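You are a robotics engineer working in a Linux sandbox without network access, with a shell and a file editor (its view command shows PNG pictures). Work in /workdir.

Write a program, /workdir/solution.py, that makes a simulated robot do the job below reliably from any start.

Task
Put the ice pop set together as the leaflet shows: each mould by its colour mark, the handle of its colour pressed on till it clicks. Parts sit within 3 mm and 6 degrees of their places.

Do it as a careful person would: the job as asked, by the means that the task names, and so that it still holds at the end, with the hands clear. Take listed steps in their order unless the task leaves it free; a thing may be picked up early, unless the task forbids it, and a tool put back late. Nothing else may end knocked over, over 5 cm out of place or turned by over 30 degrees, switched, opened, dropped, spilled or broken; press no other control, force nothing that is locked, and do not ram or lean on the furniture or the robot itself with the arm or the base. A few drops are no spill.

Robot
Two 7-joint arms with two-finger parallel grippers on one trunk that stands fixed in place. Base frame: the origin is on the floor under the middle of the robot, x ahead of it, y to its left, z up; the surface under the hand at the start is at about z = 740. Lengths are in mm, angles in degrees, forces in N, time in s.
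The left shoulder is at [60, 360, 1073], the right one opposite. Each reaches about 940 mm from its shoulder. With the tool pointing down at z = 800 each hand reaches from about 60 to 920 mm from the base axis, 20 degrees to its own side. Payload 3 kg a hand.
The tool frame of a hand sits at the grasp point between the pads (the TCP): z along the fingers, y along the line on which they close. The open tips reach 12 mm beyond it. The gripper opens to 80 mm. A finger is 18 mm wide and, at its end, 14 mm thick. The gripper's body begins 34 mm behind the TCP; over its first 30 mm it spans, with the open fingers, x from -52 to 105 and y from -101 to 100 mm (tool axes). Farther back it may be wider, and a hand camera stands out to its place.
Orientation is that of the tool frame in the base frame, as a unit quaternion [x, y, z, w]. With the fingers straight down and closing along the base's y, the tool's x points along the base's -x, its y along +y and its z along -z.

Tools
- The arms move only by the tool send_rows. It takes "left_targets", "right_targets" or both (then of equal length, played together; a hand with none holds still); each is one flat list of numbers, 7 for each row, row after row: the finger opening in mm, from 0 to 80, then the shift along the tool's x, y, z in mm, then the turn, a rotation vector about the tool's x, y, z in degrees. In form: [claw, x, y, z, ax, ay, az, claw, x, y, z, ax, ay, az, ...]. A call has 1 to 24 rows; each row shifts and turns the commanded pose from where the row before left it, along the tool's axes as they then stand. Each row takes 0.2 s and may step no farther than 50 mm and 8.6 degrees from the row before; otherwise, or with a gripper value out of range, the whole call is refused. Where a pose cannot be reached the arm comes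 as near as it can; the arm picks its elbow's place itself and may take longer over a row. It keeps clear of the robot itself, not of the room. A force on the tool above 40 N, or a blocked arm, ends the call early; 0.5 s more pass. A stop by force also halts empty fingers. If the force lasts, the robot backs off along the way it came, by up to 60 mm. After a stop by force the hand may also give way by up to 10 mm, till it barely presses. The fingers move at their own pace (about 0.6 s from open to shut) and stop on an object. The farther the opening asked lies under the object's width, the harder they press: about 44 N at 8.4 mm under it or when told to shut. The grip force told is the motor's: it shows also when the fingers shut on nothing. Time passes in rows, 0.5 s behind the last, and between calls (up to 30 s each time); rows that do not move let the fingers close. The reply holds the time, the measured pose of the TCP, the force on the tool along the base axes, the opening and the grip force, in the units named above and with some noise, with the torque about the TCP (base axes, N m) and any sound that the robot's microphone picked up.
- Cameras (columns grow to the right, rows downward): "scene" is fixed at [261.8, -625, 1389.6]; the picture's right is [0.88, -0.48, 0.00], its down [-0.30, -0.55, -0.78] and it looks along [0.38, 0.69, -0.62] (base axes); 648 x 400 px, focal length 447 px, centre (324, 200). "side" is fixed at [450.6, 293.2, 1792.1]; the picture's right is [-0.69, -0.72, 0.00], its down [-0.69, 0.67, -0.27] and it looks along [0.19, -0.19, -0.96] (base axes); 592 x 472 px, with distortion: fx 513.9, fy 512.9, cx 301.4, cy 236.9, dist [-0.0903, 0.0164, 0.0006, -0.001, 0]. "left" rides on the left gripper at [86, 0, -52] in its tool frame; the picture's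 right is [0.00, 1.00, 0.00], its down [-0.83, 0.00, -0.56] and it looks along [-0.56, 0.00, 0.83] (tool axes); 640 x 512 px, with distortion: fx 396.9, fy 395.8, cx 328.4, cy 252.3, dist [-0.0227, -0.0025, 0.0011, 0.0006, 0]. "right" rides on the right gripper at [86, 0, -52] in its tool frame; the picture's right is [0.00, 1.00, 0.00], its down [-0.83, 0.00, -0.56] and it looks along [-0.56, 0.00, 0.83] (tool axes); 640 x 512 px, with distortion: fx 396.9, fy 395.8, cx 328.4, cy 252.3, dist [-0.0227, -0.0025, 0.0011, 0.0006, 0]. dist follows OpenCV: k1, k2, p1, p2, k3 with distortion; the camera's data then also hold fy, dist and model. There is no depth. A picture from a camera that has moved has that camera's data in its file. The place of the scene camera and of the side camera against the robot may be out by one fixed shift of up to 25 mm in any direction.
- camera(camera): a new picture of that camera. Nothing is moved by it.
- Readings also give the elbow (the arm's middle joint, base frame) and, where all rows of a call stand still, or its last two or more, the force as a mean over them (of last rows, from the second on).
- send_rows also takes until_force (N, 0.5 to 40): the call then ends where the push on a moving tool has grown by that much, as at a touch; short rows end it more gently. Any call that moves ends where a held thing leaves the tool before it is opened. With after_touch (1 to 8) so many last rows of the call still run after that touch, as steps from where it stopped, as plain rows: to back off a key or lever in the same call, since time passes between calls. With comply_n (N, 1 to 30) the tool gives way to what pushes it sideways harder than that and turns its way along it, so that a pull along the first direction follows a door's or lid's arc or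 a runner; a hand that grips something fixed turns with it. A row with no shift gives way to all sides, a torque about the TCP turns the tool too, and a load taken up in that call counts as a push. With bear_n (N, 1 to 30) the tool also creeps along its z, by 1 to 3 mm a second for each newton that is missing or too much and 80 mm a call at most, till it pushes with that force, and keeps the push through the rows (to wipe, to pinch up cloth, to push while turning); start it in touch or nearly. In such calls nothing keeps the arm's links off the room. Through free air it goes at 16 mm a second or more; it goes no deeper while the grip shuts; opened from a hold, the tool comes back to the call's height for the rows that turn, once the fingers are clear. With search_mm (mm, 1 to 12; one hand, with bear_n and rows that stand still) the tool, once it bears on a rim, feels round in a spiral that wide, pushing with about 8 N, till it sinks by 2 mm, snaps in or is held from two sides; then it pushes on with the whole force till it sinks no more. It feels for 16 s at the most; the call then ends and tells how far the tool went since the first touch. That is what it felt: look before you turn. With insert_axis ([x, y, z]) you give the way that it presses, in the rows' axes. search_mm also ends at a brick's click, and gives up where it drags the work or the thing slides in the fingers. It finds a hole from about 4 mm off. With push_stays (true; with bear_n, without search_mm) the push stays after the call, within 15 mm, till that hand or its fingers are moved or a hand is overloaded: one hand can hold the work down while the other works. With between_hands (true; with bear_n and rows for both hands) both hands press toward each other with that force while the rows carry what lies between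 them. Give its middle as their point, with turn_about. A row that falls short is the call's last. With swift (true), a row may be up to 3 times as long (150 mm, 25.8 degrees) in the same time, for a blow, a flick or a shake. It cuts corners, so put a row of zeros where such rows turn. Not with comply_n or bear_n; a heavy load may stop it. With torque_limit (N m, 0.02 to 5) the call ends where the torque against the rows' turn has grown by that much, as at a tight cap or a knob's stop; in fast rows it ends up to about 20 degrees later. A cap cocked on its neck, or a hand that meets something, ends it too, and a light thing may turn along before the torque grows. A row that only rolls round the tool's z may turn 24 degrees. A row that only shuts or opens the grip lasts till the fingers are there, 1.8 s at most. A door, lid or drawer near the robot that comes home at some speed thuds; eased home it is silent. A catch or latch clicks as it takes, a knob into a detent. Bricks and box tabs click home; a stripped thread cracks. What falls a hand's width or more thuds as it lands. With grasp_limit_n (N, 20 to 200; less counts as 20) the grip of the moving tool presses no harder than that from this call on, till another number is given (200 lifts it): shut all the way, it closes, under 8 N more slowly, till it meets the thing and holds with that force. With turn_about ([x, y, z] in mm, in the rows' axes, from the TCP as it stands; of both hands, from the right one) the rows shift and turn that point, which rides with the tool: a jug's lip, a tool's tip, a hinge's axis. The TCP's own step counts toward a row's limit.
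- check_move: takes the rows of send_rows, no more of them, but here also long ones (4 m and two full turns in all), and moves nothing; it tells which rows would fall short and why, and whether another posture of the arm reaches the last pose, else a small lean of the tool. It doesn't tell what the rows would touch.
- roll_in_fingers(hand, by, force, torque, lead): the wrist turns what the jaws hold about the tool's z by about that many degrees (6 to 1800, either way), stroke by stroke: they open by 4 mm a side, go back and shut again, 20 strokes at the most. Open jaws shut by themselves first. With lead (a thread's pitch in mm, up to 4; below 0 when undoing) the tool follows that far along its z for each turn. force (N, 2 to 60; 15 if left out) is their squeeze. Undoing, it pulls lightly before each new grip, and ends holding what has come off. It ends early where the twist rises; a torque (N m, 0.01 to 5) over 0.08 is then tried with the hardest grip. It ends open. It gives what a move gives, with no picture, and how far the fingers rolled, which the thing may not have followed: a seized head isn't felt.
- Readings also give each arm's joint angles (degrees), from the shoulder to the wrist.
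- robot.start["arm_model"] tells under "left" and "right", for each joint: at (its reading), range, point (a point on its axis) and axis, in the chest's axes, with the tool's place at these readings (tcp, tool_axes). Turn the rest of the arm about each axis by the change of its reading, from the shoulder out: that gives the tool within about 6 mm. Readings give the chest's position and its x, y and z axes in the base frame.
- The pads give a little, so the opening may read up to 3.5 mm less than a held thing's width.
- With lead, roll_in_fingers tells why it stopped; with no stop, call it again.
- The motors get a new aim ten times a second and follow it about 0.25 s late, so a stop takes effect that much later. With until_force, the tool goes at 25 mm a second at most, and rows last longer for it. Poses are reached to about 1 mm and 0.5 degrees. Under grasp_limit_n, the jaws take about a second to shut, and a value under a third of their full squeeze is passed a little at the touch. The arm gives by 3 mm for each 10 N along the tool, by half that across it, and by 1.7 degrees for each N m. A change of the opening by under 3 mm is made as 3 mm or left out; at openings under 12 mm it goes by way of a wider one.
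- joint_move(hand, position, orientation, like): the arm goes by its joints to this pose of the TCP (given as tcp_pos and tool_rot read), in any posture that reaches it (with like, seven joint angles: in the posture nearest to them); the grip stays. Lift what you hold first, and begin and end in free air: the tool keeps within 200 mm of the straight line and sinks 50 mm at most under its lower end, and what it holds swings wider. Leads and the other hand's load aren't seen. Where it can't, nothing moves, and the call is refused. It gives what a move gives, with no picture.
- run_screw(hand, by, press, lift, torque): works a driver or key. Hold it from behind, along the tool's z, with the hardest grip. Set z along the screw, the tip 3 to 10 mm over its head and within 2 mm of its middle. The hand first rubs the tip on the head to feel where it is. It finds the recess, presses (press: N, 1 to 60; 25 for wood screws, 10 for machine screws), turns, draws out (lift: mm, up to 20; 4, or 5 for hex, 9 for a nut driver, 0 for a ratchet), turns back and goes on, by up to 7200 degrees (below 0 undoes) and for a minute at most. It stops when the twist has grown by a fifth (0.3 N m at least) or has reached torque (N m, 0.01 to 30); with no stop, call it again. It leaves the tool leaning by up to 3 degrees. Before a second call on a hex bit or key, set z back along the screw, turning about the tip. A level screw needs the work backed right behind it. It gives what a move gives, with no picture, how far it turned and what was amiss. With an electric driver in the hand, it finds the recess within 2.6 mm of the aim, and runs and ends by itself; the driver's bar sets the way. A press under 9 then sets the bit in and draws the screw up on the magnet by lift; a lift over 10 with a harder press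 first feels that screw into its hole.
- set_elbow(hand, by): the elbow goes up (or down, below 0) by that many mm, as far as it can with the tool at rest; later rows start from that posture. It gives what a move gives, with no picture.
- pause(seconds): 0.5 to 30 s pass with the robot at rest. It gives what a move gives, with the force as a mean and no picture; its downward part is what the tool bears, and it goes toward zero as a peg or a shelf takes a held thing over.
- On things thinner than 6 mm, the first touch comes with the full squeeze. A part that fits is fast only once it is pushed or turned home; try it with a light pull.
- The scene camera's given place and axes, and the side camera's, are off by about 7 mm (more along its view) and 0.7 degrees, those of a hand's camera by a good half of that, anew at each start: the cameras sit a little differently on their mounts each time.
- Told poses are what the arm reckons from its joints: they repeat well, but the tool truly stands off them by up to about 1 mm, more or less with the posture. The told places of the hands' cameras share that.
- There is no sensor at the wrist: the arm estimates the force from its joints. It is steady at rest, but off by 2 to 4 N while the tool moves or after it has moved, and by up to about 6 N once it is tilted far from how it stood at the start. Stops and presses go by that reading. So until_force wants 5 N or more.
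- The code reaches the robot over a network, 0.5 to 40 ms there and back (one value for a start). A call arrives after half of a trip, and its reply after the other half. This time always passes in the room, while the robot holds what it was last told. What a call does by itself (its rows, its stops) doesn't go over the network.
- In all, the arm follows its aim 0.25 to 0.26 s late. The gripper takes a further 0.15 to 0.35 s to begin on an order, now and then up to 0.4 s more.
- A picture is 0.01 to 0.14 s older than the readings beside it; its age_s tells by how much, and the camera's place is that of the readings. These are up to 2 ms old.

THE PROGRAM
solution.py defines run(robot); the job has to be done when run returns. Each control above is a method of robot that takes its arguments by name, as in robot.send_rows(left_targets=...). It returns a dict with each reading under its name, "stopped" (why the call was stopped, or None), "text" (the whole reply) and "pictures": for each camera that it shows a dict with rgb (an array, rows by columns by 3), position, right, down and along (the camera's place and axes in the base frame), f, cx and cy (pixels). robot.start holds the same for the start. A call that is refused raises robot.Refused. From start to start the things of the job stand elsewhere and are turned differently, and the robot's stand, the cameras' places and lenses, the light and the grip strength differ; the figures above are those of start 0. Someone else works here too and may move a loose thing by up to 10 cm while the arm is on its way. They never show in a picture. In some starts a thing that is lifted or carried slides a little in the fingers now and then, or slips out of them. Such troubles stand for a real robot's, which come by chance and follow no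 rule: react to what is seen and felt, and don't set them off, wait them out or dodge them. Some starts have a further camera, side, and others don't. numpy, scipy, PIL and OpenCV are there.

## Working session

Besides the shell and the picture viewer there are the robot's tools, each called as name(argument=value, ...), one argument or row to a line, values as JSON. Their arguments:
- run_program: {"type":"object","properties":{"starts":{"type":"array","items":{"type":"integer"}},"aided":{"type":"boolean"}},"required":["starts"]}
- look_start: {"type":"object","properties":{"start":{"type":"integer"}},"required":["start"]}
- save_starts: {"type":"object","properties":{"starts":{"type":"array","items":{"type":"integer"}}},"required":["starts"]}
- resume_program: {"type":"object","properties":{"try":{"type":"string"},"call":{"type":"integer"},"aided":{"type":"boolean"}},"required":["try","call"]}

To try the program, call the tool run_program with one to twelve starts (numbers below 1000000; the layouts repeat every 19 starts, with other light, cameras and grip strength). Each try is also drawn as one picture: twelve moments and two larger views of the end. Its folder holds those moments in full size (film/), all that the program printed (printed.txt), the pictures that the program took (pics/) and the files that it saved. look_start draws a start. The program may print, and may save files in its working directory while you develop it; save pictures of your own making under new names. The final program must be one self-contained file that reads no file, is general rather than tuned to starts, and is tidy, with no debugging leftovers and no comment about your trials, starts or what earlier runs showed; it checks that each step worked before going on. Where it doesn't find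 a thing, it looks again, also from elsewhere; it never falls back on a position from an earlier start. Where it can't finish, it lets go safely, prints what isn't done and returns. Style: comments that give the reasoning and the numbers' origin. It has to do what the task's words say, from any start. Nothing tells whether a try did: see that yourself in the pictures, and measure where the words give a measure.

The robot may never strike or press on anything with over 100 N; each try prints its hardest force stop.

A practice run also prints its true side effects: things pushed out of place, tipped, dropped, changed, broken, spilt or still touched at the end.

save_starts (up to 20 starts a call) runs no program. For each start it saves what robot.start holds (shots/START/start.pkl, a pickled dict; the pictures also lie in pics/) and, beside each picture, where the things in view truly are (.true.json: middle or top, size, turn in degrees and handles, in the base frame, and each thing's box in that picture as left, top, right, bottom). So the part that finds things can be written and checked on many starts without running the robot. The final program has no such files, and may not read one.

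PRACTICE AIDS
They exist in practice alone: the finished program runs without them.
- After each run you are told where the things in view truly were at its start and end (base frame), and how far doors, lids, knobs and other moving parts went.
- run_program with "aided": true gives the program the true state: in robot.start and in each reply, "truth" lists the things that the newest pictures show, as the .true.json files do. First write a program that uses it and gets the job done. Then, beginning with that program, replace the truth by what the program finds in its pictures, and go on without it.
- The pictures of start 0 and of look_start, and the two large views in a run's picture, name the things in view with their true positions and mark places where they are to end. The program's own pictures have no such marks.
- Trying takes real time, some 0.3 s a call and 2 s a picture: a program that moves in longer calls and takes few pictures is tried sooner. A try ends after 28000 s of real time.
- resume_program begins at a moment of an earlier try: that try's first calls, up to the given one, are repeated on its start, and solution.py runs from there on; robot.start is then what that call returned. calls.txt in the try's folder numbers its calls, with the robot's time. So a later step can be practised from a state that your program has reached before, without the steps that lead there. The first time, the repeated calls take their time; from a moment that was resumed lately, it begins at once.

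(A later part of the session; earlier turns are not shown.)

```bash
cd /workdir && cat src/c_vision.py
```

```text
# ---------------------------------------------------------------------------------------------
# Seeing
# ---------------------------------------------------------------------------------------------

# A true fit scores about 0.9 or more; shadows and gloss can take that down to 0.75.
GOOD_FIT, FAIR_FIT = .88, .7


class Camera:
    """What is learnt about a hand camera: its colour cast and how it sits on its mount."""

    def __init__(self):
        self.gains = None
        self.error = np.zeros(6)


class View:
    """One picture, freed of distortion and colour cast, with the boxes of the robot's own parts and
    the (part, pose) of what its hands held at that time."""

    def __init__(self, picture, camera, robot, loads=()):
        self.camera, self.robot, self.loads = camera, robot, loads
        self.told = frame([picture['right'], picture['down'], picture['along']], picture['position'])
        self.focal = np.array([picture['f'], picture.get('fy', picture['f'])])
        self.centre = np.array([picture['cx'], picture['cy']])
        lens = np.array([[self.focal[0], 0, self.centre[0]], [0, self.focal[1], self.centre[1]], [0, 0, 1]])
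        distortion = np.array(picture.get('dist', np.zeros(5)), float)
        rgb = cv2.undistort(np.ascontiguousarray(picture['rgb']), lens, distortion)
        self.size = np.array(rgb.shape[1::-1])
        self.firmness = np.zeros((3, 3))      # how firmly a fit to the stand has fixed its place
        if camera.gains is None:
            # A camera's first picture looks down, so most of its pale pixels are grey table.
            high, low = rgb.max(2), rgb.min(2)
            grey = np.median(rgb[(low > .7 * high) & (high > 50) & (high < 230)], 0)
            camera.gains = grey.mean() / grey
        self.rgb = np.clip(rgb * camera.gains, 0, 255).astype(np.uint8)
        hue, saturation, value = cv2.split(cv2.cvtColor(
            cv2.GaussianBlur(self.rgb.astype(np.float32) / 255, (0, 0), .8), cv2.COLOR_RGB2HSV))
        hue = (hue + 30) % 360 - 30
        # The least chroma, 4 % of full scale, is above the grain in dark shadows.
        self.masks = {name: (hue > low) & (hue <= high) & (saturation > least) & (saturation * value > .04)
                      for name, (low, high, least) in HUES.items()}
        # The drainer's grey is bluish, but its chroma stays under 8 %.
        self.masks['blue'] &= (saturation > .42) | (saturation * value > .1)
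        self.masks['dark'] = value < .12
        self.masks['any'] = np.any([self.masks[colour] for colour in COLOURS], 0)
        self.masks['pale'] = (saturation < .2) & (value > .45)

    @property
    def pose(self):
        return self.told @ twist(self.camera.error)

    def pixels(self, local):
        return local[..., :2] / np.maximum(local[..., 2:], 5) * self.focal + self.centre

    def project(self, points):
        return self.pixels(moved(inv(self.pose), points))

    def rays(self, pixels):
        return np.c_[(pixels - self.centre) / self.focal, np.ones(len(pixels))] @ self.pose[:3, :3].T

    def inside(self, pixels, border=4):
        return ((pixels > border) & (pixels < self.size - 1 - border)).all(-1)

    def shows(self, pose):
        """Whether the middle of a thing at that pose is in the picture."""
        return self.inside(self.project(pose[None, :3, 3]))[0]

    def sees(self, points, blockers):
        """Which points are in the picture and not behind one of the boxes."""
        seen = self.inside(self.project(points))
        origin = self.pose[:3, 3]
        seen[seen] = first_hit(origin, points[seen] - origin, blockers) > .995
        return seen

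    def at(self, image, pixels):
        column, row = np.moveaxis(np.clip(np.round(pixels), 0, self.size - 1).astype(int), -1, 0)
        return image[row, column]

    def silhouette(self, pieces, pose, grow=0):
        image = np.zeros(self.size[::-1], np.uint8)
        for piece in pieces:
            corners = np.clip(self.project(moved(pose, piece)), -2000, 3000)
            cv2.fillConvexPoly(image, cv2.convexHull(np.round(corners * 8).astype(np.int32)), 1, shift=3)
        return cv2.dilate(image, np.ones((2 * grow + 1,) * 2, np.uint8)) > 0


class Sight:
    """A view prepared for one thing: the pixels of its colour, what may hide it, and the pixels
    that tell nothing because something else of the same colour is there. `slack` is how far the
    view's place may be out (the arms are true to about 1 mm), `offset` how far the thing
    therefore seems shifted in it, and `weight` how much each of its edge points counts."""

    def __init__(self, view, colour, blockers, twins=(), slack=1.):
        self.view, self.blockers, self.slack = view, blockers, slack
        self.offset, self.weight = np.zeros(3), .3
        self.twins = np.zeros(view.size[::-1], bool)
        for pieces, pose in twins:
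            self.twins |= view.silhouette(pieces, pose, grow=3)
        self.mask = view.masks[colour] & ~self.twins
        self.unsure = self.twins | (view.masks['any'] & ~view.masks[colour])
        self.soft = cv2.GaussianBlur(view.masks[colour].astype(np.float32), (0, 0), .8)

    def outline(self, pieces, pose):
        """Points of the visible outline, 3 px apart: in the thing's frame, in the picture, and normals."""
        to_camera = inv(self.view.pose) @ pose
        hulls, found = [], []
        for piece in pieces:
            local = moved(to_camera, piece)
            if local[:, 2].min() < 20:
                continue
            corners = self.view.pixels(local)
            start = cv2.convexHull(corners.astype(np.float32), returnPoints=False)[:, 0]
            end = np.roll(start, -1)
            sides = corners[end] - corners[start]
            lengths, normals = norm(sides, axis=1), unit(sides[:, ::-1] * [1, -1])
            hulls.append((normals, (normals * corners[start]).sum(1)))
            ends = np.cumsum(lengths)
            way = np.arange(1.5, ends[-1], max(3, ends[-1] / 250))
            side = np.searchsorted(ends, way)
            share = (1 - (ends[side] - way) / lengths[side])[:, None]
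            points = piece[start[side]] * (1 - share) + piece[end[side]] * share
            found.append(np.c_[points, self.view.pixels(moved(to_camera, points)), normals[side]])
        kept = [np.zeros((0, 7))]
        for own, rows in enumerate(found):
            for normals, offsets in hulls[:own] + hulls[own + 1:]:
                for out in (0, 3):
                    rows = rows[((rows[:, 3:5] + out * rows[:, 5:]) @ normals.T - offsets).max(1) > .3]
            kept.append(rows)
        rows = np.vstack(kept)
        rows = rows[self.view.sees(moved(pose, rows[:, :3]), self.blockers)
                    & ~self.view.at(self.twins, rows[:, 3:5] + 2 * rows[:, 5:])]
        return rows[:, :3], rows[:, 3:5], rows[:, 5:]

    def edges(self, pieces, pose, reach):
        """Outline points, where the picture has their edge, its normals, and how many were sought."""
        points, pixels, normals = self.outline(pieces, shift(*self.offset) @ pose)

        def across(image, steps):
            spots = pixels[:, None] + steps[..., None] * normals[:, None]
            return ndimage.map_coordinates(image, [spots[..., 1], spots[..., 0]], float, order=1, mode='nearest')

        # The nearest place where the colour ends ...
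        steps = np.arange(-reach - .5, reach + .6, .5)
        mask = across(self.soft, steps[None])
        fall = mask[:, :-2] - mask[:, 2:]
        best = np.argmax(np.minimum(fall, .4) - np.abs(steps[1:-1]) * .003 + fall * .1, 1)
        rough = steps[1:-1][best]
        # ... and, finer than a pixel, where the inner and the outer colour are mixed half and half.
        colours = np.stack([across(self.view.rgb[..., k], rough[:, None] + np.arange(-3, 3.1, .5))
                            for k in range(3)], -1)
        outer = colours[:, -2:].mean(1, keepdims=True)
        contrast = colours[:, :2].mean(1, keepdims=True) - outer
        share = np.clip(((colours - outer) * contrast).sum(-1) / np.maximum((contrast ** 2).sum(-1), 1), 0, 1)
        fine = np.where(norm(contrast[:, 0], axis=1) > 25, np.clip(share.sum(1) * .5 - 3.25, -1.5, 1.5), 0)
        good = fall[np.arange(len(best)), best] > .28
        return points[good], (pixels + (rough + fine)[:, None] * normals)[good], normals[good], len(points)

    def overlap(self, shape, pose):
        """Areas in mm^2: where the part shows as expected, where it is missing, and what sticks out."""
        view, pose = self.view, shift(*self.offset) @ pose
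        origin = view.pose[:3, 3]
        depth = (inv(view.pose) @ pose)[2, 3]
        if depth < 40:
            return np.zeros(3)
        drawn = view.silhouette(shape.pieces, pose)
        # Deep shadow tells nothing, nor does a gleam that has the colour all round it.
        filled = self.mask.astype(np.uint8)
        rims = cv2.findContours(filled, cv2.RETR_EXTERNAL, cv2.CHAIN_APPROX_SIMPLE)[0]
        cv2.drawContours(filled, rims, -1, 1, cv2.FILLED)
        core = ndimage.binary_erosion(drawn) & (filled == 0) & ~self.unsure & ~view.masks['dark']
        missing = np.argwhere(core[::2, ::2])[:, ::-1] * 2
        rays = view.rays(missing)
        surface = np.minimum(first_hit(origin, rays, pose @ shape.boxes), depth + 55)
        hidden = first_hit(origin, rays, self.blockers) < surface
        shown = drawn & self.mask
        _, patches = cv2.connectedComponents(self.mask.astype(np.uint8))
        beyond = ~view.silhouette(shape.pieces, pose, grow=2) & np.isin(patches, np.unique(patches[shown]))
        counts = np.array([shown.sum(), 4 * (~hidden & view.inside(missing)).sum(), beyond.sum()])
        return counts * (depth / view.focal[0]) ** 2


def refine(pieces, pose, sights, reach=8., spread=(20, 20, 20, 20, 20, 20), pivot=None, anchor=False):
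    """Fit a pose so that the outline lies on the pictures' edges.

    `spread` says how far the pose may be out, along and about the axes of `pivot`. With `anchor`
    each view is then moved to agree with it, so that later fits are measured from this thing.
    Returns the pose and the share of the visible outline that has its edge within 1.5 px or 0.5 mm.
    """
    pivot = pose if pivot is None else pivot
    fixed, six = inv(pivot) @ pose, np.zeros(6)
    stiffness, axes = np.diag(1 / np.square(spread)), pivot[:3, :3]
    for sight in sights:
        sight.offset = np.zeros(3)
    for count in range(9):
        pose = pivot @ twist(six) @ fixed
        within = max(3., reach * .65 ** count)
        normal, pull, close, sought, links = stiffness.copy(), -stiffness @ six, 0, 0, []
        for sight in sights:
            points, targets, normals, tried = sight.edges(pieces, pose, within)
            view = sight.view
            to_camera = inv(view.pose) @ pivot
            levers = moved(twist(six) @ fixed, points)
            local = moved(to_camera, levers)
            misses = ((targets - view.pixels(local)) * normals).sum(1)
            scaled = normals * view.focal / local[:, 2:]
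            rates = np.c_[scaled, -(scaled * local[:, :2]).sum(1) / local[:, 2]] @ to_camera[:3, :3]
            rates = np.c_[rates, np.cross(levers - six[:3], rates) * np.pi / 180]
            left = misses - rates[:, :3] @ axes.T @ sight.offset
            weights = sight.weight / (1 + (left / max(.7, within / 3)) ** 2)
            block, push = rates.T @ (rates * weights[:, None]), rates.T @ (weights * misses)
            # The view's own offset is eliminated here and follows from the pose's step below.
            give = inv(block[:3, :3] + np.eye(3) / sight.slack ** 2 + axes.T @ view.firmness @ axes)
            normal += block - block[:, :3] @ give @ block[:3]
            pull += push - block[:, :3] @ give @ push[:3]
            links.append((sight, give, block[:3], push[:3]))
            close += (np.abs(left) < np.maximum(1.5, .5 * view.focal[0] / local[:, 2])).sum()
            sought += tried
        step = np.linalg.solve(normal, pull)
        six = six + step
        for sight, give, block, push in links:
            sight.offset = axes @ give @ (push - block @ step)
    for sight, _, block, _ in links if anchor else ():
        sight.view.told, sight.view.firmness = shift(*-sight.offset) @ sight.view.told, axes @ block[:, :3] @ axes.T
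    return pivot @ twist(six) @ fixed, close / max(sought, 30)


def agreement(shape, pose, sights):
    """How well a pose explains the colour patches (0 to 1), and how much of the part shows, in mm^2."""
    shown, missing, beyond = np.sum([sight.overlap(shape, pose) for sight in sights], 0)
    return shown / (shown + missing + beyond + 1), shown


def likely_spots(sights, region):
    """Middles of the places in the region where several views agree on the colour, largest first."""
    axes = [np.arange(low, high, 6.) for low, high in region]
    grid = np.stack(np.meshgrid(*axes, indexing='ij'), -1).reshape(-1, 3)
    shows = []
    for sight in sights:
        pixels = sight.view.project(grid)
        wide = cv2.dilate(sight.mask.astype(np.uint8), np.ones((7, 7), np.uint8)) > 0
        shows.append(sight.view.inside(pixels) & sight.view.at(wide, pixels))
    chosen = np.flatnonzero(np.sum(shows, 0) >= 2)
    votes = np.zeros(len(chosen))
    for sight, shown in zip(sights, shows):
        view = sight.view
        seen = view.sees(grid[chosen], sight.blockers) & ~view.at(sight.unsure, view.project(grid[chosen]))
        # A view that shows something else there counts double: gloss and shadow are rare, chance overlaps are not.
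        votes += np.where(shown[chosen], 1., -2.) * seen
    solid = np.zeros(len(grid))
    solid[chosen] = np.where(votes >= 2, votes, 0)
    solid = solid.reshape([len(axis) for axis in axes])
    labels, count = ndimage.label(solid, np.ones((3, 3, 3)))
    names = np.arange(1, count + 1)
    names = names[np.argsort(-ndimage.sum(solid, labels, names))]
    return [np.array(region)[:, 0] + 6 * np.array(ndimage.center_of_mass(solid, labels, name))
            for name in names[:3] if (labels == name).sum() >= 12]


def coarse_poses(shape, spot, sights):
    """The best few poses near a spot, from many orientations pulled onto the colour patches."""
    poses = shift(*spot) @ np.array(
        [turn(z=yaw) @ turn(x=tilt) @ turn(z=roll) for tilt, yaws, rolls in
         ((0, 1, 8), (45, 8, 4), (85, 16, 4), (108, 16, 4), (145, 6, 3), (180, 1, 4))
         for yaw in np.arange(yaws) * 360 / yaws for roll in np.arange(rolls) * 180 / rolls])
    prepared = []
    for sight in sights:
        view = sight.view
        origin, middle = view.pose[:3, 3], view.project(spot[None])[0]
        scale = norm(spot - origin) / view.focal[0]
        _, patches, stats, centres = cv2.connectedComponentsWithStats(sight.mask.astype(np.uint8))
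        near = np.flatnonzero((norm(centres - middle, axis=1) * scale < 55) & (stats[:, 4] * scale ** 2 > 40))
        pixels = np.argwhere(np.isin(patches, near[near > 0]))[:, ::-1]
        if len(pixels) < 40:
            continue
        # For each pixel the nearest one of the colour, and (coarser) the depth of what may hide the part.
        nearest = np.stack(ndimage.distance_transform_edt(~sight.mask, return_indices=True)[1][::-1], -1)
        coarse = np.stack(np.meshgrid(*(np.arange(0, size + 3, 4) for size in view.size)), -1)
        front = first_hit(origin, view.rays(coarse.reshape(-1, 2)), sight.blockers).reshape(coarse.shape[:2])
        prepared.append((len(pixels), sight, pixels[np.linspace(0, len(pixels) - 1, 60).astype(int)], nearest, front))
    prepared = sorted(prepared, key=lambda entry: -entry[0])[:4]
    if not prepared:
        return []
    for keep in (300, 300, 300, 100, 100, 100, 40, 40, 40, 40, 40, 16):
        normal, pull, cost = np.tile(np.diag([.3] * 3 + [.1] * 3), (len(poses), 1, 1)), np.zeros((len(poses), 6)), 0
        for _, sight, pixels, nearest, front in prepared:
            view = sight.view
            to_camera = inv(view.pose) @ poses
            local = moved(to_camera, shape.points)
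            drawn = view.pixels(local)
            cell = np.clip(drawn / 4 + .5, 0, np.array(front.shape[::-1]) - 1).astype(int)
            in_front = front[cell[..., 1], cell[..., 0]] > local[..., 2] - 4
            seen = view.inside(drawn) & ~view.at(sight.unsure, drawn) & in_front
            # Points of the part are pulled into the patch, and pixels of the patch pull their nearest point.
            closest = ((drawn ** 2).sum(-1)[:, None] - 2 * pixels @ np.swapaxes(drawn, 1, 2)).argmin(2)
            which = np.c_[np.tile(np.arange(len(shape.points)), (len(poses), 1)), closest]
            local = np.take_along_axis(local, which[..., None], 1)
            goals = np.concatenate([view.at(nearest, drawn), np.broadcast_to(pixels, closest.shape + (2,))], 1)
            gaps = (goals - view.pixels(local)) / view.focal * local[..., 2:]
            # The part's points lie some 5 mm apart, so a pixel within half of that is well covered.
            allowed = np.r_[np.full(len(shape.points), .7), np.full(len(pixels), 2.5)]
            misses = np.maximum(0, norm(gaps, axis=-1) - allowed)
            counts = np.c_[seen, np.full(closest.shape, 2.5)]
            cost = cost + (counts * np.log1p((misses / 2) ** 2)).sum(1)
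            weights = counts * np.where(misses > 0, 1, .02) / (1 + (misses / 10) ** 2)
            ways = unit(gaps)
            in_depth = -(ways * local[..., :2]).sum(-1, keepdims=True) / local[..., 2:]
            rates = np.concatenate([ways, in_depth], -1) @ to_camera[:, :3, :3]
            rates = np.concatenate([rates, np.cross(shape.points[which], rates) * np.pi / 180], -1)
            normal += np.swapaxes(rates, 1, 2) @ (rates * weights[..., None])
            pull += (rates * (weights * misses)[..., None]).sum(1)
        cost = cost + 20 * np.maximum(0, TABLE - 3 - moved(poses, shape.points)[..., 2].min(1))
        poses = (poses @ twist(np.linalg.solve(normal, pull[..., None])[..., 0] * 1.3))[np.argsort(cost)[:keep]]
    distinct = []
    for pose in poses:
        if all(change(pose, other) > 10 for other in distinct):
            distinct.append(pose)
    return distinct[:4]


def facing(pose, like):
    """The pose, or the one that looks the same after half a turn about z: whichever is nearer to `like`."""
    return min(pose, pose @ turn(z=180), key=lambda one: apart(one, like)[1])


def change(pose, other):
    """Roughly how far any point of a part moves between two poses, half turns about z aside."""
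    distance, angle = apart(facing(pose, other), other)
    return distance + angle * .7


def best_fit(shape, guesses, sights, **options):
    """Refine the guesses until one fits well. Returns the best pose and its score (0 to 1), or (None, 0)."""
    best, best_score = None, 0.
    for guess in guesses:
        pose, on_edges = refine(shape.pieces, guess, sights, **options)
        explained, area = agreement(shape, pose, sights)
        # From the side a part shows 2000 to 4000 mm^2; a glimpse of under 400 proves little.
        score = explained * (.5 + .5 * on_edges) * min(1, area / 400)
        if score > best_score:
            best, best_score = pose, score
        if best_score > GOOD_FIT:
            break
    return best, best_score


def refit(shape, pose, sights):
    """The best fit near a pose in the sights that show its place, if there are two or more. From
    above, a part looks much the same when rolled by 25 degrees about its length, so that is tried too."""
    showing = [sight for sight in sights if pose is not None and sight.view.shows(pose)]
    fits = [best_fit(shape, [pose @ turn(z=roll)], showing) for roll in (0, 25, -25) if len(showing) >= 2]
    return max(fits, key=lambda fit: fit[1], default=(None, 0.))


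def search(shape, sights):
    """The part's pose anywhere on the table and its score, or (None, 0)."""
    best = (None, 0.)
    for spot in likely_spots(sights, OVER_TABLE):
        near = [sight for sight in sights if sight.view.inside(sight.view.project(spot[None]), -40)[0]]
        best = max(best, best_fit(shape, coarse_poses(shape, spot, near), near), key=lambda fit: fit[1])
        if best[1] > GOOD_FIT:
            break
    return max(best, refit(shape, best[0], sights), key=lambda fit: fit[1])


PLAN_GRID = np.stack(np.meshgrid(np.arange(350, 1000, 2.5), np.arange(-650, 650, 2.5), indexing='ij'), -1)


def plan_map(views, name, height):
    """The table seen from above at a height: how many views show a pixel of that mask at each place."""
    points = np.dstack([PLAN_GRID, np.full(PLAN_GRID.shape[:2], TABLE + height)]).reshape(-1, 3)
    total = np.zeros(len(points), np.float32)
    for view in views:
        pixels = view.project(points)
        total += view.inside(pixels) & view.at(view.masks[name], pixels)
    return total.reshape(PLAN_GRID.shape[:2])


def match_plan(layers):
    """Place on the table at which the rectangles of all layers collect most of their maps.

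    layers: (map, [(x, y, width, depth, weight), ...]). The pattern must be the same after half a turn.
    """
    cells = np.stack(np.meshgrid(*[np.arange(-60, 61) * 2.5] * 2, indexing='ij'), -1)
    best = (-np.inf,)
    for yaw in np.arange(0, 180, 2.):
        local = cells @ turn(z=yaw)[:2, :2]
        total = 0
        for image, rectangles in layers:
            kernel = 0
            for x, y, width, depth, weight in rectangles:
                within = (np.array([width, depth]) / 2 - np.abs(local - [x, y])).min(-1)
                kernel = kernel + weight * np.clip(within / 2.5 + .5, 0, 1)
            total = total + cv2.filter2D(image, -1, kernel.astype(np.float32), borderType=cv2.BORDER_CONSTANT)
        best = max(best, (total.max(), *PLAN_GRID.reshape(-1, 2)[total.argmax()], yaw))
    return flat(*best[1:])


MARK_PIECES = [mark + blade(MARK_DEPTH, (MARK_WIDTH, 0)) for mark in MARKS]
FOOT_PIECES = [np.vstack([rounded(240, 150, 2, 0), rounded(240, 150, 2, 3.5)])]
# Stand and drainer lie flat on the table: only their place and turn are unknown.
ON_TABLE = (20, 20, .3, .1, .1, 10)


def spot_stand(views):
    """Rough pose of the stand: six coloured marks, each with a white rim."""
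    colour = [(x, y, *patch) for x, y, _ in MARKS for patch in ((30, 10, 1.5), (56, 14, -.5))]
    white = [(x, y, 30, 10, .5) for x in (-36, 36, -101, 101) for y in (52, -52)] + [(0, 0, 220, 14, .25)]
    return match_plan([(plan_map(views, 'any', STAND_HEIGHT), colour), (plan_map(views, 'pale', STAND_HEIGHT), white)])


def spot_drainer(views, stand):
    """Rough pose of the drainer: its teal foot plate, which cannot show where its dark top is."""
    foot, top = plan_map(views, 'teal', 3), plan_map(views, 'teal', DRAINER_HEIGHT)
    # The stand's foot is teal as well, and so are its prints on the leaflet.
    for place in (stand @ slab(256, 152, 0, 4), LEAFLET_ROOM):
        foot[(np.abs(moved(inv(place), np.dstack([PLAN_GRID, np.zeros(foot.shape)]))[..., :2]) < 1).all(-1)] = 0
    return match_plan([(foot, [(0, 0, 240, 150, 1.5), (0, 0, 256, 166, -.5)]), (top, [(0, 0, 230, 130, -1)])])


def spot_leaflet(views, blockers):
    """Pose of the leaflet's foot: where the rim of its white board is brighter than what lies beside it."""
    width, length = BOARD_SIZE
    along, up = np.linspace(-width / 2 + 15, width / 2 - 15, 20), np.linspace(15, length - 15, 10)
    rim = np.array([[x, 0, 0, 0, -1, 0] for x in along] + [[x, length, 0, 0, 1, 0] for x in along]
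                   + [[side * width / 2, y, 0, side, 0, 0] for side in (1, -1) for y in up])
    whites = [np.log(cv2.blur(view.rgb.min(2).astype(np.float32), (3, 3)) + 20) for view in views]
    # It faces the robot from behind the stand. A coarse grid over all such places, then finer ones.
    best = np.array([880., 30, -90])
    grids = ((150, 200, 24), (31, 41, 13), 8), ((12, 80, 4), (9, 41, 9), 4), ((3, 4, 1), (7, 9, 5), 2)
    for span, steps, gap in grids:
        places = best + np.array(list(itertools.product(*map(np.linspace, np.negative(span), span, steps))))
        boards = twist(np.insert(places, [2, 2, 2], [TABLE, 0, 0], 1)) @ BOARD
        score = 0
        for view, white in zip(views, whites):
            inner, outer = (view.project(moved(boards, rim[:, :3] + way * rim[:, 3:])) for way in (-gap, gap))
            covered = view.silhouette([moved(one, CUBE) for one in (*view.robot, *blockers)], np.eye(4), grow=4)
            seen = view.inside(inner) & view.inside(outer) & ~view.at(covered, inner) & ~view.at(covered, outer)
            score = score + (seen * np.clip(view.at(white, inner) - view.at(white, outer), -.25, .25)).sum(1)
        best = places[score.argmax()]
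    return flat(*best)


def read_marks(stand, views):
    """The hole that belongs to each colour, or None unless each mark shows a colour of its own."""
    counts = np.zeros((len(COLOURS), len(MARKS)))
    for view in views:
        for number, mark in enumerate(MARKS):
            points = moved(stand, mark + [[x, y, .5] for x in range(-10, 11, 4) for y in (-1.5, 1.5)])
            pixels = view.project(points[view.sees(points, view.robot)])
            counts[:, number] += [view.at(view.masks[colour], pixels).sum() for colour in COLOURS]
    colours, holes = linear_sum_assignment(counts, maximize=True)
    if (counts[colours, holes] > np.maximum(5, .3 * counts[:, holes].sum(0))).sum() < 5:
        return None
    return {COLOURS[colour]: HOLES[hole] for colour, hole in zip(colours, holes)}


def match_marks(view, *guesses):
    """The stand as one view shows it, and the share of all six marks that fits.

    Its height is left free: a camera that is out by 20 mm along its view shows it 5 % too large or
    too small. The rough search may then hit only one row of marks, so both readings of it are tried.
    """
    sight, rough, fits = Sight(view, 'any', view.robot, slack=.01), spot_stand([view]), []
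    for guess in [rough @ shift(y=rows * np.ptp(MARKS[:, 1])) for rows in (0, 1, -1)] + list(guesses):
        stand, share = refine(MARK_PIECES, guess, [sight], 10, (20, 20, 20, .5, .5, 10))
        fits.append((stand, share * view.sees(moved(stand, MARKS), view.robot).mean()))
    return max(fits, key=lambda fit: fit[1])


def calibrate(camera, rough, views):
    """Find how the camera sits on its mount from its views of the stand's marks; returns the stand."""
    sights = [Sight(view, 'any', view.robot) for view in views]
    # Until the mount is known the views disagree, so at first each is matched on its own.
    stands = [facing(match_marks(view, rough)[0], rough) for view in views]
    unknowns = np.r_[camera.error, rough[:2, 3], untwist(rough)[5]]
    for _ in range(3):
        found = [(sight.view, *sight.edges(MARK_PIECES, stand, 3)[:3]) for sight, stand in zip(sights, stands)]

        def misses(trial):
            error, stand = twist(trial[:6]), flat(*trial[6:])
            off = [((view.pixels(moved(inv(view.told @ error) @ stand, points)) - targets) * normals).sum(1)
                   for view, points, targets, normals in found]
            # The mount is out by about 4 mm and 0.4 degrees. As the arm's own error is the same for
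            # all points of a view, the many points must not outweigh that.
            return np.concatenate([np.concatenate(off) * .15, trial[:6] / [4, 4, 6, .4, .4, .4] * .5])

        unknowns = least_squares(misses, unknowns, loss='soft_l1', f_scale=.3).x
        camera.error, stands = unknowns[:6], [flat(*unknowns[6:])] * len(views)
    return stands[0]
```

```bash
cd /workdir && (OMP_NUM_THREADS=1 timeout 550 python dev/t3.py 0 > /tmp/t3_0.txt 2>&1 & OMP_NUM_THREADS=1 timeout 550 python dev/t3.py 1 > /tmp/t3_1.txt 2>&1; wait); cat /tmp/t3_0.txt /tmp/t3_1.txt; cat dev/t3.py
```

```text
start15 orange mould q 0.92 err [1.1 1.1 2.1] tilt 84/84
start15 purple mould q 0.90 err [1.8 1.7 1. ] tilt 83/84
start15 blue mould q 0.98 err [2.  1.7 1.2] tilt 84/84
start18 orange mould q 0.92 err [-0.9  2.   1.7] tilt 85/84
start18 purple mould q 0.93 err [-1.   1.9  2.1] tilt 83/84
start18 blue mould q 0.95 err [-1.   2.7  1.9] tilt 83/84
start18 purple handle q 0.90 err [-1.5  2.2 -0.2] tilt 106/106
start4/ orange mould q 0.92 err [-0.2  1.1 -2.4] tilt 84/84
start4/ blue mould q 0.96 err [ 0.   1.3 -2.7] tilt 84/84
start9/ blue mould q 0.95 err [-1.1  1.6 -2.5] tilt 85/84
[89.9 92.  95.1]
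start17 red handle q 0.95 err [0.2 1.8 2. ] tilt 106/106
start17 blue handle q 0.95 err [1.3 1.9 1.1] tilt 0/0
start6/ blue mould q 0.95 err [-1.3  1.2 -1.9] tilt 85/84
start8/ red mould q 0.97 err [ 0.  -0.1 -2.9] tilt 87/84
[88.9 92.8 95.6]
exec(open('dev/env.py').read())
fix=pickle.load(open('my/fix.pkl','rb'));leaf=pickle.load(open('my/leaf.pkl','rb'));Q=[]
for f in sorted(fix)[int(sys.argv[1])::2]:
    V,cams,tr,st=load_survey(f);S,D,err,holes=fix[f];L=leaf[f]
    for s in cams: cams[s].error=err[s]
    w=World();w.stand,w.drainer,w.leaflet,w.holes,w.views=S,D,L,holes,V
    for v in V: v.number=0
    for p in w.parts:
        w.locate(p);k=tr[str(p)]
        if p.pose is None: print(f[9:16],p,'NONE',k['centre']);continue
        q=best_fit(p.shape,[p.pose],[w.sight(v,p) for v in V if v.inside(v.project(p.pose[None,:3,3]))[0]])[1];Q.append(q)
        tilt=np.degrees(np.arccos(p.pose[2,2]));e=p.pose[:3,3]-k['centre']
        if q<.85 or norm(e)>2.5 or abs(tilt-k['tilt'])>3: print(f[9:16],p,'q %.2f'%q,'err',e,'tilt %.0f/%d'%(tilt,k['tilt']),flush=True)
print(np.percentile(Q,[0,10,50])*100)
```

```bash
cd /workdir && cat src/d_arm.py src/e_hand.py src/f_world.py
```

```text
# ---------------------------------------------------------------------------------------------
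# Arms
# ---------------------------------------------------------------------------------------------

class Kinematics:
    """One arm's joints, from the robot's own arm model."""

    # An easy posture with the elbow up and the tool down, and how much straying from it counts.
    EASY = np.array([10., 15, 0, 110, 0, 55, -10])
    STRAY = np.array([.7, .5, 1.1, .5, .8, .7, .35]) / 90

    def __init__(self, start, side):
        model = start['arm_model'][side]
        chest = frame(start['chest axes'], start['chest position'])
        self.at = np.array(model['at'])
        self.low, self.high = np.transpose(model['range'])
        # 8 degrees are kept from every stop, and the elbow stays 12 short of straight (at 27).
        self.limits = self.low + 8, self.high - 8
        self.limits[0][3] = 39
        self.points = moved(chest, np.array(model['point']))
        self.axes = unit(np.array(model['axis']) @ chest[:3, :3].T)
        self.tool = chest @ frame(model['tool_axes'], model['tcp'])
        self.crosses = np.cross(np.eye(3), self.axes[:, None])
        # Boxes round the upper arm, the forearm, the housing at its end and the wrist, each with
        # the number of the joint that carries it.
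        shoulder, elbow, wrist = self.points[[1, 3, 5]]
        upper = frame([np.cross(self.axes[3], self.axes[2]), self.axes[3], self.axes[2]], shoulder)
        upper_length = (inv(upper) @ np.r_[elbow, 1])[2]
        along = self.axes[4] * np.sign(self.axes[4] @ (wrist - elbow))
        fore = frame([np.cross(self.axes[5], along), self.axes[5], along], wrist)
        out = unit(np.cross(self.axes[5], self.tool[:3, 2]))
        out *= np.sign(out @ (self.points[6] - wrist))
        last = frame([out, np.cross(self.tool[:3, 2], out), self.tool[:3, 2]], wrist)
        self.bodies = np.array([upper @ box(-70, 70, -70, 70, 0, upper_length), shift(*elbow) @ slab(150, 150, -75, 75),
                                fore @ box(-60, 60, -60, 60, -384, -150), fore @ box(-55, 55, -120, 120, -200, 55),
                                last @ box(-50, 135, -55, 55, -80, 55)])
        self.carriers = [2, 2, 4, 4, 5]

    def links(self, joints):
        """How each link has moved from the model's posture (postures x 7 x 4 x 4)."""
        angle = np.radians(joints - self.at)[..., None, None]
        turned = np.eye(3) + np.sin(angle) * self.crosses + (1 - np.cos(angle)) * (self.crosses @ self.crosses)
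        out = np.zeros(joints.shape + (4, 4))
        out[..., :3, :3], out[..., 3, 3] = turned, 1
        out[..., :3, 3] = self.points - (turned @ self.points[..., None])[..., 0]
        for joint in range(1, 7):
            out[:, joint] = out[:, joint - 1] @ out[:, joint]
        return out

    def tools(self, joints):
        return self.links(joints)[:, 6] @ self.tool

    def boxes(self, joints, load):
        """Boxes of the arm in each posture, followed by those of `load` (given in the tool frame)."""
        links = self.links(joints)
        return np.concatenate([links[:, self.carriers] @ self.bodies, links[:, 6:] @ self.tool @ load], 1)

    def strain(self, joints):
        """How awkward each posture is: far from the easy one, near a stop or nearly stretched out."""
        room = np.minimum(joints - self.low, self.high - joints)
        return ((((joints - self.EASY) * self.STRAY) ** 2).sum(-1) + (np.maximum(0, 1 - room / 25) ** 2).sum(-1) * 2
                + np.maximum(0, 1 - (joints[..., 3] - 35) / 25) ** 2)

    def solve(self, targets, seeds, ease=.25, rounds=36):
        """Postures for the targets by damped least squares, and whether each got there."""
        low, high = self.limits
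        joints = np.clip(seeds, low, high)
        for count in range(rounds + 1):
            links = self.links(joints)
            tools = links[:, 6] @ self.tool
            # A degree of turn counts like 3.5 mm of shift: the tool is about 200 mm from the wrist.
            error = np.c_[targets[:, :3, 3] - tools[:, :3, 3], untwist(targets @ inv(tools))[:, 3:] * 3.5]
            if count == rounds:
                return joints, norm(error, axis=1) < 1.5
            axes = (links[..., :3, :3] @ self.axes[..., None])[..., 0]
            points = (links[..., :3, :3] @ self.points[..., None])[..., 0] + links[..., :3, 3]
            rates = np.concatenate([np.cross(axes, tools[:, None, :3, 3] - points) * np.pi / 180, axes * 3.5], -1)
            # The spare joint eases the posture, except in the last rounds.
            wish = ((self.EASY - joints) * (self.STRAY * 90) ** 2 + 2 * np.maximum(0, low + 17 - joints)
                    - 2 * np.maximum(0, joints - high + 17)) * (ease if count < rounds - 6 else 0)
            for _ in range(2):
                rest = error - (wish[:, None] @ rates)[:, 0]
                gain = np.linalg.solve(np.swapaxes(rates, 1, 2) @ rates + .1 * np.eye(6), rest[..., None])
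                step = wish + (rates @ gain)[..., 0]
                stuck = ((joints <= low) & (step < 0)) | ((joints >= high) & (step > 0))
                if not stuck.any():
                    break
                rates, wish = rates * ~stuck[..., None], wish * ~stuck
            step /= np.maximum(1, np.abs(step).max(1, keepdims=True) / 25)
            joints = np.clip(joints + step, low, high)

    def postures(self, targets, near):
        """Several postures for each target (targets x 6 x 7) and their strain (inf: not reached)."""
        seeds = np.array([near] + [self.EASY + [0, 0, 0, 0, bend, 0, roll] for bend, roll in
                                   ((0, 70), (0, -130), (90, -110), (-90, 60), (130, 20))])
        joints, reached = self.solve(np.repeat(targets, len(seeds), 0), np.tile(seeds, (len(targets), 1)))
        strain = np.where(reached, self.strain(joints), np.inf)
        return joints.reshape(-1, len(seeds), 7), strain.reshape(-1, len(seeds))


class Trouble(Exception):
    """A step did not work as planned; the job looks again and tries anew."""


class DeadEnd(Trouble):
    """Trying anew at once would be of no use; the job goes on with other parts first."""


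# The arm's force reading is off by up to 6 N, so this is about the least that surely is a touch.
TOUCH = 9.


def was_cut_short(reply):
    return bool(reply['stopped']) or 'out of reach' in reply['text']


class Hand:
    """One arm with its gripper and camera: readings, moves, and what it holds."""

    def __init__(self, robot, readings, world, side):
        self.robot, self.readings, self.world, self.side = robot, readings, world, side
        self.arm, self.camera = Kinematics(robot.start, side), Camera()
        self.other = None
        self.aim = self.pose          # the commanded pose, from which the next rows start
        self.order = 80.              # the opening last asked for
        self.part = None
        self.grasp = None             # pose of the tool in the frame of the held part
        self.snapped = False          # a click has been heard in one of its calls
        self.outward = 1 if side == 'left' else -1
        # It waits high over its own end of the table.
        self.home = shift(450, 420 * self.outward, 1060) @ turn(y=180)
        self.home_posture = self.arm.solve(self.home[None], self.arm.EASY[None])[0][0]

    pose = property(lambda self: frame(Rotation.from_quat(self.read('tool_rot')).as_matrix().T, self.read('tcp_pos')))
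    joints = property(lambda self: self.read('joint angles'))
    opening = property(lambda self: float(self.read('gripper_width')))
    part_pose = property(lambda self: self.pose @ inv(self.grasp))

    def read(self, name):
        return np.array(self.readings[f'{self.side}_{name}'], float)

    def call(self, control, **arguments):
        try:
            reply = getattr(self.robot, control)(**arguments)
        except self.robot.Refused as refusal:
            raise Trouble(f'the {self.side} arm refused {control}: {refusal}')
        self.readings.update(reply)
        self.snapped |= 'snap' in reply['text']
        return reply

    def photo(self):
        """Take a picture and let the world model check itself against it."""
        picture = self.call('camera', camera=self.side)['pictures'][self.side]
        other = self.other
        robot = np.concatenate([self.pose @ gripper(self.opening)[:2 * len(FINGER)],
                                other.arm.boxes(other.joints[None], gripper(other.opening))[0]])
        view = View(picture, self.camera, robot, [(hand.part, hand.part_pose) for hand in (self, other) if hand.part])
        self.world.add(view)
        return view

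    def load(self):
        """Boxes of the gripper and of what it holds, in the tool frame."""
        own = gripper(self.opening)
        return np.concatenate([own, inv(self.grasp) @ self.part.shape.boxes]) if self.part else own

    def obstacles(self, without=None):
        """What a plan for this hand must avoid: the things, and the other arm at its waiting place."""
        other = self.other
        return np.concatenate([self.world.boxes(without), other.arm.boxes(other.home_posture[None], other.load())[0]])

    def check_hold(self):
        """Jaws that have shut to under 1.2 mm hold nothing: the thinnest piece, the stick, is 3 mm."""
        if self.part and self.opening < 1.2:
            part, near, self.part = self.part, self.part_pose[:3, 3], None
            self.world.forget(part, near)
            raise Trouble(f'the {part} slipped out of the {self.side} hand')

    def rows(self, target, step):
        """Rows along the straight line from the commanded pose to the target."""
        six = untwist(inv(self.aim) @ target)
        count = int(max(1, np.ceil(norm(six[:3]) / step), np.ceil(norm(six[3:]) / 7)))
        spin = six[3:] / count
        return [[self.order, *(six[:3] / count) @ turn(*spin * k)[:3, :3], *spin] for k in range(count)]

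    def still(self, count):
        return [[self.order, 0, 0, 0, 0, 0, 0]] * count

    def send(self, rows, **options):
        return self.call('send_rows', **{self.side + '_targets': [float(v) for row in rows for v in row]}, **options)

    def arrive(self, reply, target):
        """Note where a move has left the commanded pose. After a stop, emptied jaws get time to shut."""
        self.aim = self.pose if was_cut_short(reply) else target
        if reply['stopped'] and self.part:
            self.send(self.still(4))
        self.check_hold()

    def line(self, target, step=15., **options):
        """Go straight to the target and come to rest. Returns whether it got there unhindered, within
        a few times the arm's 1 mm and 0.5 degrees."""
        rows = self.rows(target, step) + self.still(0 if options else 2)
        for first in range(0, len(rows), 24):
            reply = self.send(rows[first:first + 24], **options)
            if was_cut_short(reply):
                break
        self.arrive(reply, target)
        distance, angle = apart(self.pose, target)
        return not reply['stopped'] and distance < 3 and angle < 2

    def creep(self, target):
        """Go straight to the target, ready to stop at a touch. Returns whether it got there."""
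        return self.line(target, step=5., until_force=TOUCH)

    def jaws(self, opening):
        if opening != self.order:
            self.order = float(opening)
            self.send(self.still(1))

    def options(self, path, around):
        """For tool paths (stops x paths x 4 x 4): the best posture at the first stop from which the arm
        can follow the path with its links clear, and its cost (inf: there is none)."""
        joints, cost = self.arm.postures(path[0], self.joints)
        which, seed = np.nonzero(np.isfinite(cost))
        now, strain = joints[which, seed], cost[which, seed]
        for targets in path if len(which) else []:
            later, reached = self.arm.solve(targets[which], now, ease=0, rounds=7)
            free = clearance(self.arm.boxes(later, GRIPPER[:0]), around, 8) >= 8
            smooth = np.abs(later - now).max(1) < 40
            now, strain = later, np.where(reached & free & smooth, np.maximum(strain, self.arm.strain(later)), np.inf)
        cost[which, seed] = .3 * strain + np.abs(joints[which, seed] - self.joints).max(1) / 1000
        return joints[np.arange(len(cost)), cost.argmin(1)], cost.min(1)

    def route(self, goal):
        """Postures that lead to the goal posture without touching anything, or None."""
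        load, other = self.load(), self.other
        around = np.concatenate([self.world.boxes(), other.arm.boxes(other.joints[None], other.load())[0]])
        ends = np.array([self.joints, goal])
        room = clearance(self.arm.boxes(ends, load), around) - 1.5

        def are_free(postures):
            # Keep 20 mm clear; near the two ends, nearly as much as there is room there.
            margin = np.minimum(20, (room + .4 * np.abs(postures[:, None] - ends).max(-1)).min(1))
            return clearance(self.arm.boxes(postures, load), around, 20) >= margin

        def is_open(first, last):
            return are_free(np.linspace(first, last, int(np.abs(last - first).max() / 1.5) + 2)).all()

        if is_open(*ends):
            return [goal]
        stops, costs = self.detours(ends)
        free = are_free(stops)
        stops, costs = np.concatenate([ends, stops[free]]), np.r_[0, 0, costs[free]]
        lengths = np.abs(stops[:, None] - stops).max(-1) + (costs[:, None] + costs) / 2
        # Only the legs of the shortest route are checked; a blocked one is struck out.
        leg_is_open = functools.cache(lambda a, b: is_open(stops[a], stops[b]))
        for _ in range(600):
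            onward, route = dijkstra(lengths, indices=1, return_predecessors=True)[1], [0]
            if onward[0] < 0:
                break
            while route[-1] != 1:
                route.append(onward[route[-1]])
            blocked = next((leg for leg in zip(route, route[1:]) if not leg_is_open(*leg)), None)
            if blocked is None:
                return list(stops[route[1:]])
            lengths[blocked] = lengths[blocked[::-1]] = np.inf
        return None

    def detours(self, ends):
        """Postures to go by, and what each counts in degrees of way: at each end a step up, back or
        outwards, high postures in between and, as a last resort, some scattered round the ends."""
        away, tools = np.array([-40, 60 * self.outward, 0]), self.arm.tools(ends)
        targets = np.concatenate([shift(z=50) @ tools, shift(z=120) @ tools, shift(z=220) @ tools, tools @ shift(z=-70),
                                  tools @ shift(z=-150), shift(z=100) @ tools @ shift(z=-70), shift(-90, 0, 60) @ tools,
                                  shift(*away + [0, 0, 120]) @ tools, shift(*away * 2 + [0, 0, 200]) @ tools])
        asides, reached = self.arm.solve(targets, np.tile(ends, (len(targets) // 2, 1)), ease=0)
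        high = [[swing, -12, 0, 122, 0, 70, ends[:, 6].mean()] for swing in (-35, -10, 35)]
        scattered = np.repeat(ends, 30, 0) + np.random.default_rng(0).normal(0, 12, (60, 7))
        stops = np.clip(np.concatenate([asides[reached], high, scattered]), *self.arm.limits)
        return stops, np.where(np.arange(len(stops)) < len(stops) - len(scattered), 5, 150)

    def leg(self, target, posture):
        """One leg of a route: by the joints or, if the robot finds no such way, by rows along the same path."""
        try:
            reply = self.call('joint_move', hand=self.side, position=target[:3, 3].tolist(), like=posture.tolist(),
                              orientation=Rotation.from_matrix(target[:3, :3]).as_quat().tolist())
        except Trouble:
            if all(self.line(tool) for tool in [*self.arm.tools(np.linspace(self.joints, posture, 6)[1:-1]), target]):
                return
            raise
        self.arrive(reply, target)
        if reply['stopped']:
            raise Trouble(f'the {self.side} arm was stopped: {reply["stopped"]}')

    def travel(self, target, posture, opening=None):
        """Go through free air to the target pose. Empty jaws keep narrow on the way and take their opening there."""
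        if opening and not self.part:
            self.jaws(min(opening, self.order))
        route = self.route(posture)
        if route is None:
            raise Trouble(f'the {self.side} arm has no free way')
        # Short legs keep the robot's own path close to the one that was checked.
        stops = []
        for start, end in zip([self.joints] + route, route):
            stops.extend(np.linspace(start, end, int(np.abs(end - start).max() / 60) + 2)[1:])
        for stop, tool in zip(stops, [*self.arm.tools(np.array(stops))[:-1], target]):
            self.leg(tool, stop)
        if opening and not self.part:
            self.order = float(opening)
        # The arm needs some 0.3 s to settle, and a picture may be 0.14 s old.
        self.send(self.still(1))
        self.check_hold()
        if apart(self.pose, target)[0] > 5:
            self.aim = self.pose
            raise Trouble(f'the {self.side} arm fell short')

    def park(self):
        """Go to the waiting place; if the other arm bars the way, that one goes to its own first."""
        for hand in (self.other, self) if self.route(self.home_posture) is None else (self,):
            if np.abs(hand.joints - hand.home_posture).max() > 10:
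                hand.travel(hand.home, hand.home_posture)


# ---------------------------------------------------------------------------------------------
# The model of the table
# ---------------------------------------------------------------------------------------------

class Part:
    """A mould or a handle."""

    def __init__(self, colour, shape):
        self.colour, self.shape = colour, shape
        self.pose = None         # where it rests; None while it is held or lost
        self.near = None         # where to look for it first
        self.doubted = False     # a picture has not shown it at its pose
        self.false_alarms = 0    # how often it was then found there all the same
        self.clicked = False
        self.done = False
        self.failures = []       # (step, hand, grasp) of what did not work

    def __str__(self):
        return f'{self.colour} {self.shape.name}'

    def penalty(self, step, hand, grasps):
        """Extra cost for grasps like those with which this step has failed."""
        cost = np.zeros(len(grasps))
        for failed_step, failed_hand, grasp in self.failures:
            if (failed_step, failed_hand) == (step, hand):
                distance, angle = apart(grasp, grasps)
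                cost += np.maximum(0, 1 - distance / 40 - angle / 60)
        return cost


class World:
    """Where everything is, as far as the pictures have told."""

    def __init__(self):
        self.parts = [Part(colour, shape) for shape in (MOULD, HANDLE) for colour in COLOURS]
        self.stand = self.drainer = self.leaflet = self.holes = None
        self.tray = np.zeros((0, 4, 4))
        # Until it has been seen, the arms keep out of all the room that the set may fill.
        self.unseen = [SET_ROOM, LEAFLET_ROOM]
        self.stand_doubted = False
        self.views = []          # the latest views, since anything was last known to have moved

    def fixtures(self):
        return np.concatenate([ROOM[:0]] + [pose @ boxes for pose, boxes in (
            (self.stand, STAND), (self.drainer, DRAINER), (self.leaflet, LEAFLET)) if pose is not None])

    def boxes(self, without=None):
        parts = [part.pose @ part.shape.boxes for part in self.parts if part.pose is not None and part is not without]
        return np.concatenate([ROOM, np.reshape(self.unseen, (-1, 4, 4)), self.fixtures(), self.tray] + parts)

    def seat(self, part):
        return self.stand @ shift(*self.holes[part.colour]) @ shift(z=part.shape.seat)

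    def is_seated(self, part):
        """Whether the part is seen within the task's 3 mm and 6 degrees, plus half as much for the error of sight."""
        distance, angle = apart(facing(self.seat(part), part.pose), part.pose)
        return distance < 4.5 and angle < 9

    def set_stand(self, stand):
        self.stand = stand
        for part in self.parts:
            if part.done:
                part.pose = self.seat(part)

    def rest(self, part, pose):
        """Note where a part has been seen; a handle is done only if it has clicked, too."""
        if part.pose is None or change(pose, part.pose) > 8:
            part.failures = [failure for failure in part.failures if failure[0] != 'pick']
        elif part.doubted:
            part.false_alarms += 1
        part.pose, part.near, part.doubted = pose, pose[:3, 3], False
        part.done = self.is_seated(part) and (part.shape is MOULD or part.clicked)
        if part.done:
            part.pose = self.seat(part)

    def forget(self, part, near):
        part.pose, part.near, part.doubted, part.done, self.views = None, near, False, False, []

    def places(self, view):
        """(part, pose) of all that is known to be there in a view."""
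        return [(part, part.pose) for part in self.parts if part.pose is not None] + list(view.loads)

    def sight(self, view, part, slack=1., searching=False):
        """A view prepared for a part. A search must not take the leaflet's prints for it."""
        others = [(other, pose) for other, pose in self.places(view) if other is not part]
        twins = [(other.shape.pieces, pose) for other, pose in others if other.colour == part.colour]
        twins.append(([MARK_PIECES[norm(HOLES - self.holes[part.colour], axis=1).argmin()]], self.stand))
        if searching:
            twins.append(([moved(LEAFLET[0], CUBE)], self.leaflet))
        blockers = np.concatenate([view.robot, self.fixtures()] + [pose @ other.shape.boxes for other, pose in others])
        return Sight(view, part.colour, blockers, twins, slack)

    def add(self, view):
        """Keep a new view, and doubt each part of which it misses much."""
        self.views = self.views[-15:] + [view]
        for part in self.parts:
            if part.pose is not None and not part.doubted and view.shows(part.pose):
                sight = self.sight(view, part)
                # Close to the lens, a small error in a finger or a held part hides much of what is behind.
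                sight.blockers = grown(sight.blockers, 3)
                shown, missing, _ = sight.overlap(part.shape, part.pose)
                part.doubted = missing > max(300, shown) * (1 + part.false_alarms)

    def locate(self, part):
        """Seek a part in the latest views. Returns a place worth a closer look, if it is not sure."""
        views = self.views
        if len(views) < 2:
            return None
        pose, score = None, 0
        if part.pose is not None:
            pose, score = refit(part.shape, part.pose, [self.sight(view, part) for view in views])
        if score < GOOD_FIT:
            found = search(part.shape, [self.sight(view, part, searching=True) for view in views])
            pose, score = max((pose, score), found, key=lambda fit: fit[1])
        # A fit deep within the table or a rack is false, however well it scores.
        solid = np.concatenate([ROOM[:1], self.stand @ STAND, self.drainer @ DRAINER])
        if score > FAIR_FIT and clearance((pose @ part.shape.boxes)[None], solid)[0] > -6:
            self.rest(part, pose)
            return None
        return pose[:3, 3] if score > .2 else None

    def fit_stand(self, views, stand, anchor=False):
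        """Fit the stand, with what is seated in it, to the views. Returns its pose and the share that fits."""
        seated = [part for part in self.parts if part.done]
        pieces = MARK_PIECES + [moved(inv(self.stand) @ part.pose, piece)
                                for part in seated for piece in part.shape.pieces]
        sights = []
        for view in views:
            others = [(part, pose) for part, pose in self.places(view) if part not in seated]
            # The stand is taken a little low, or it would hide its own marks.
            blockers = np.concatenate([view.robot, stand @ shift(z=-.3) @ STAND]
                                      + [pose @ part.shape.boxes for part, pose in others])
            sights.append(Sight(view, 'any', blockers, [(part.shape.pieces, pose) for part, pose in others]))
        return refine(pieces, stand, sights, 10, ON_TABLE, anchor=anchor)

    def fit_drainer(self, views, drainer):
        blockers = np.concatenate([self.stand @ STAND, drainer @ DRAINER[1:]])
        sights = [Sight(view, 'teal', np.concatenate([view.robot, blockers])) for view in views]
        for sight in sights:
            # Where a part covers the foot's rim, the picture tells nothing of it.
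            sight.twins = ndimage.binary_dilation(ndimage.binary_opening(sight.view.masks['any']), iterations=3)
        return refine(FOOT_PIECES, drainer, sights, 10, ON_TABLE)

    def lay_tray(self):
        """The tray is a low slab under the moulds: its rim is 26 mm beyond them at the most."""
        poses = np.array([part.pose for part in self.parts
                          if part.shape is MOULD and part.pose is not None and not part.done])
        if len(poses):
            way = np.median(poses[:, :2, 2], 0)
            place = flat(0, 0, np.degrees(np.arctan2(way[1], way[0])))
            points = moved(inv(place) @ poses, MOULD.points).reshape(-1, 3)
            low, high = points.min(0) - 28, points.max(0) + 28
            self.tray = (place @ box(low[0], high[0], low[1], high[1], 0, TRAY_HEIGHT))[None]
```

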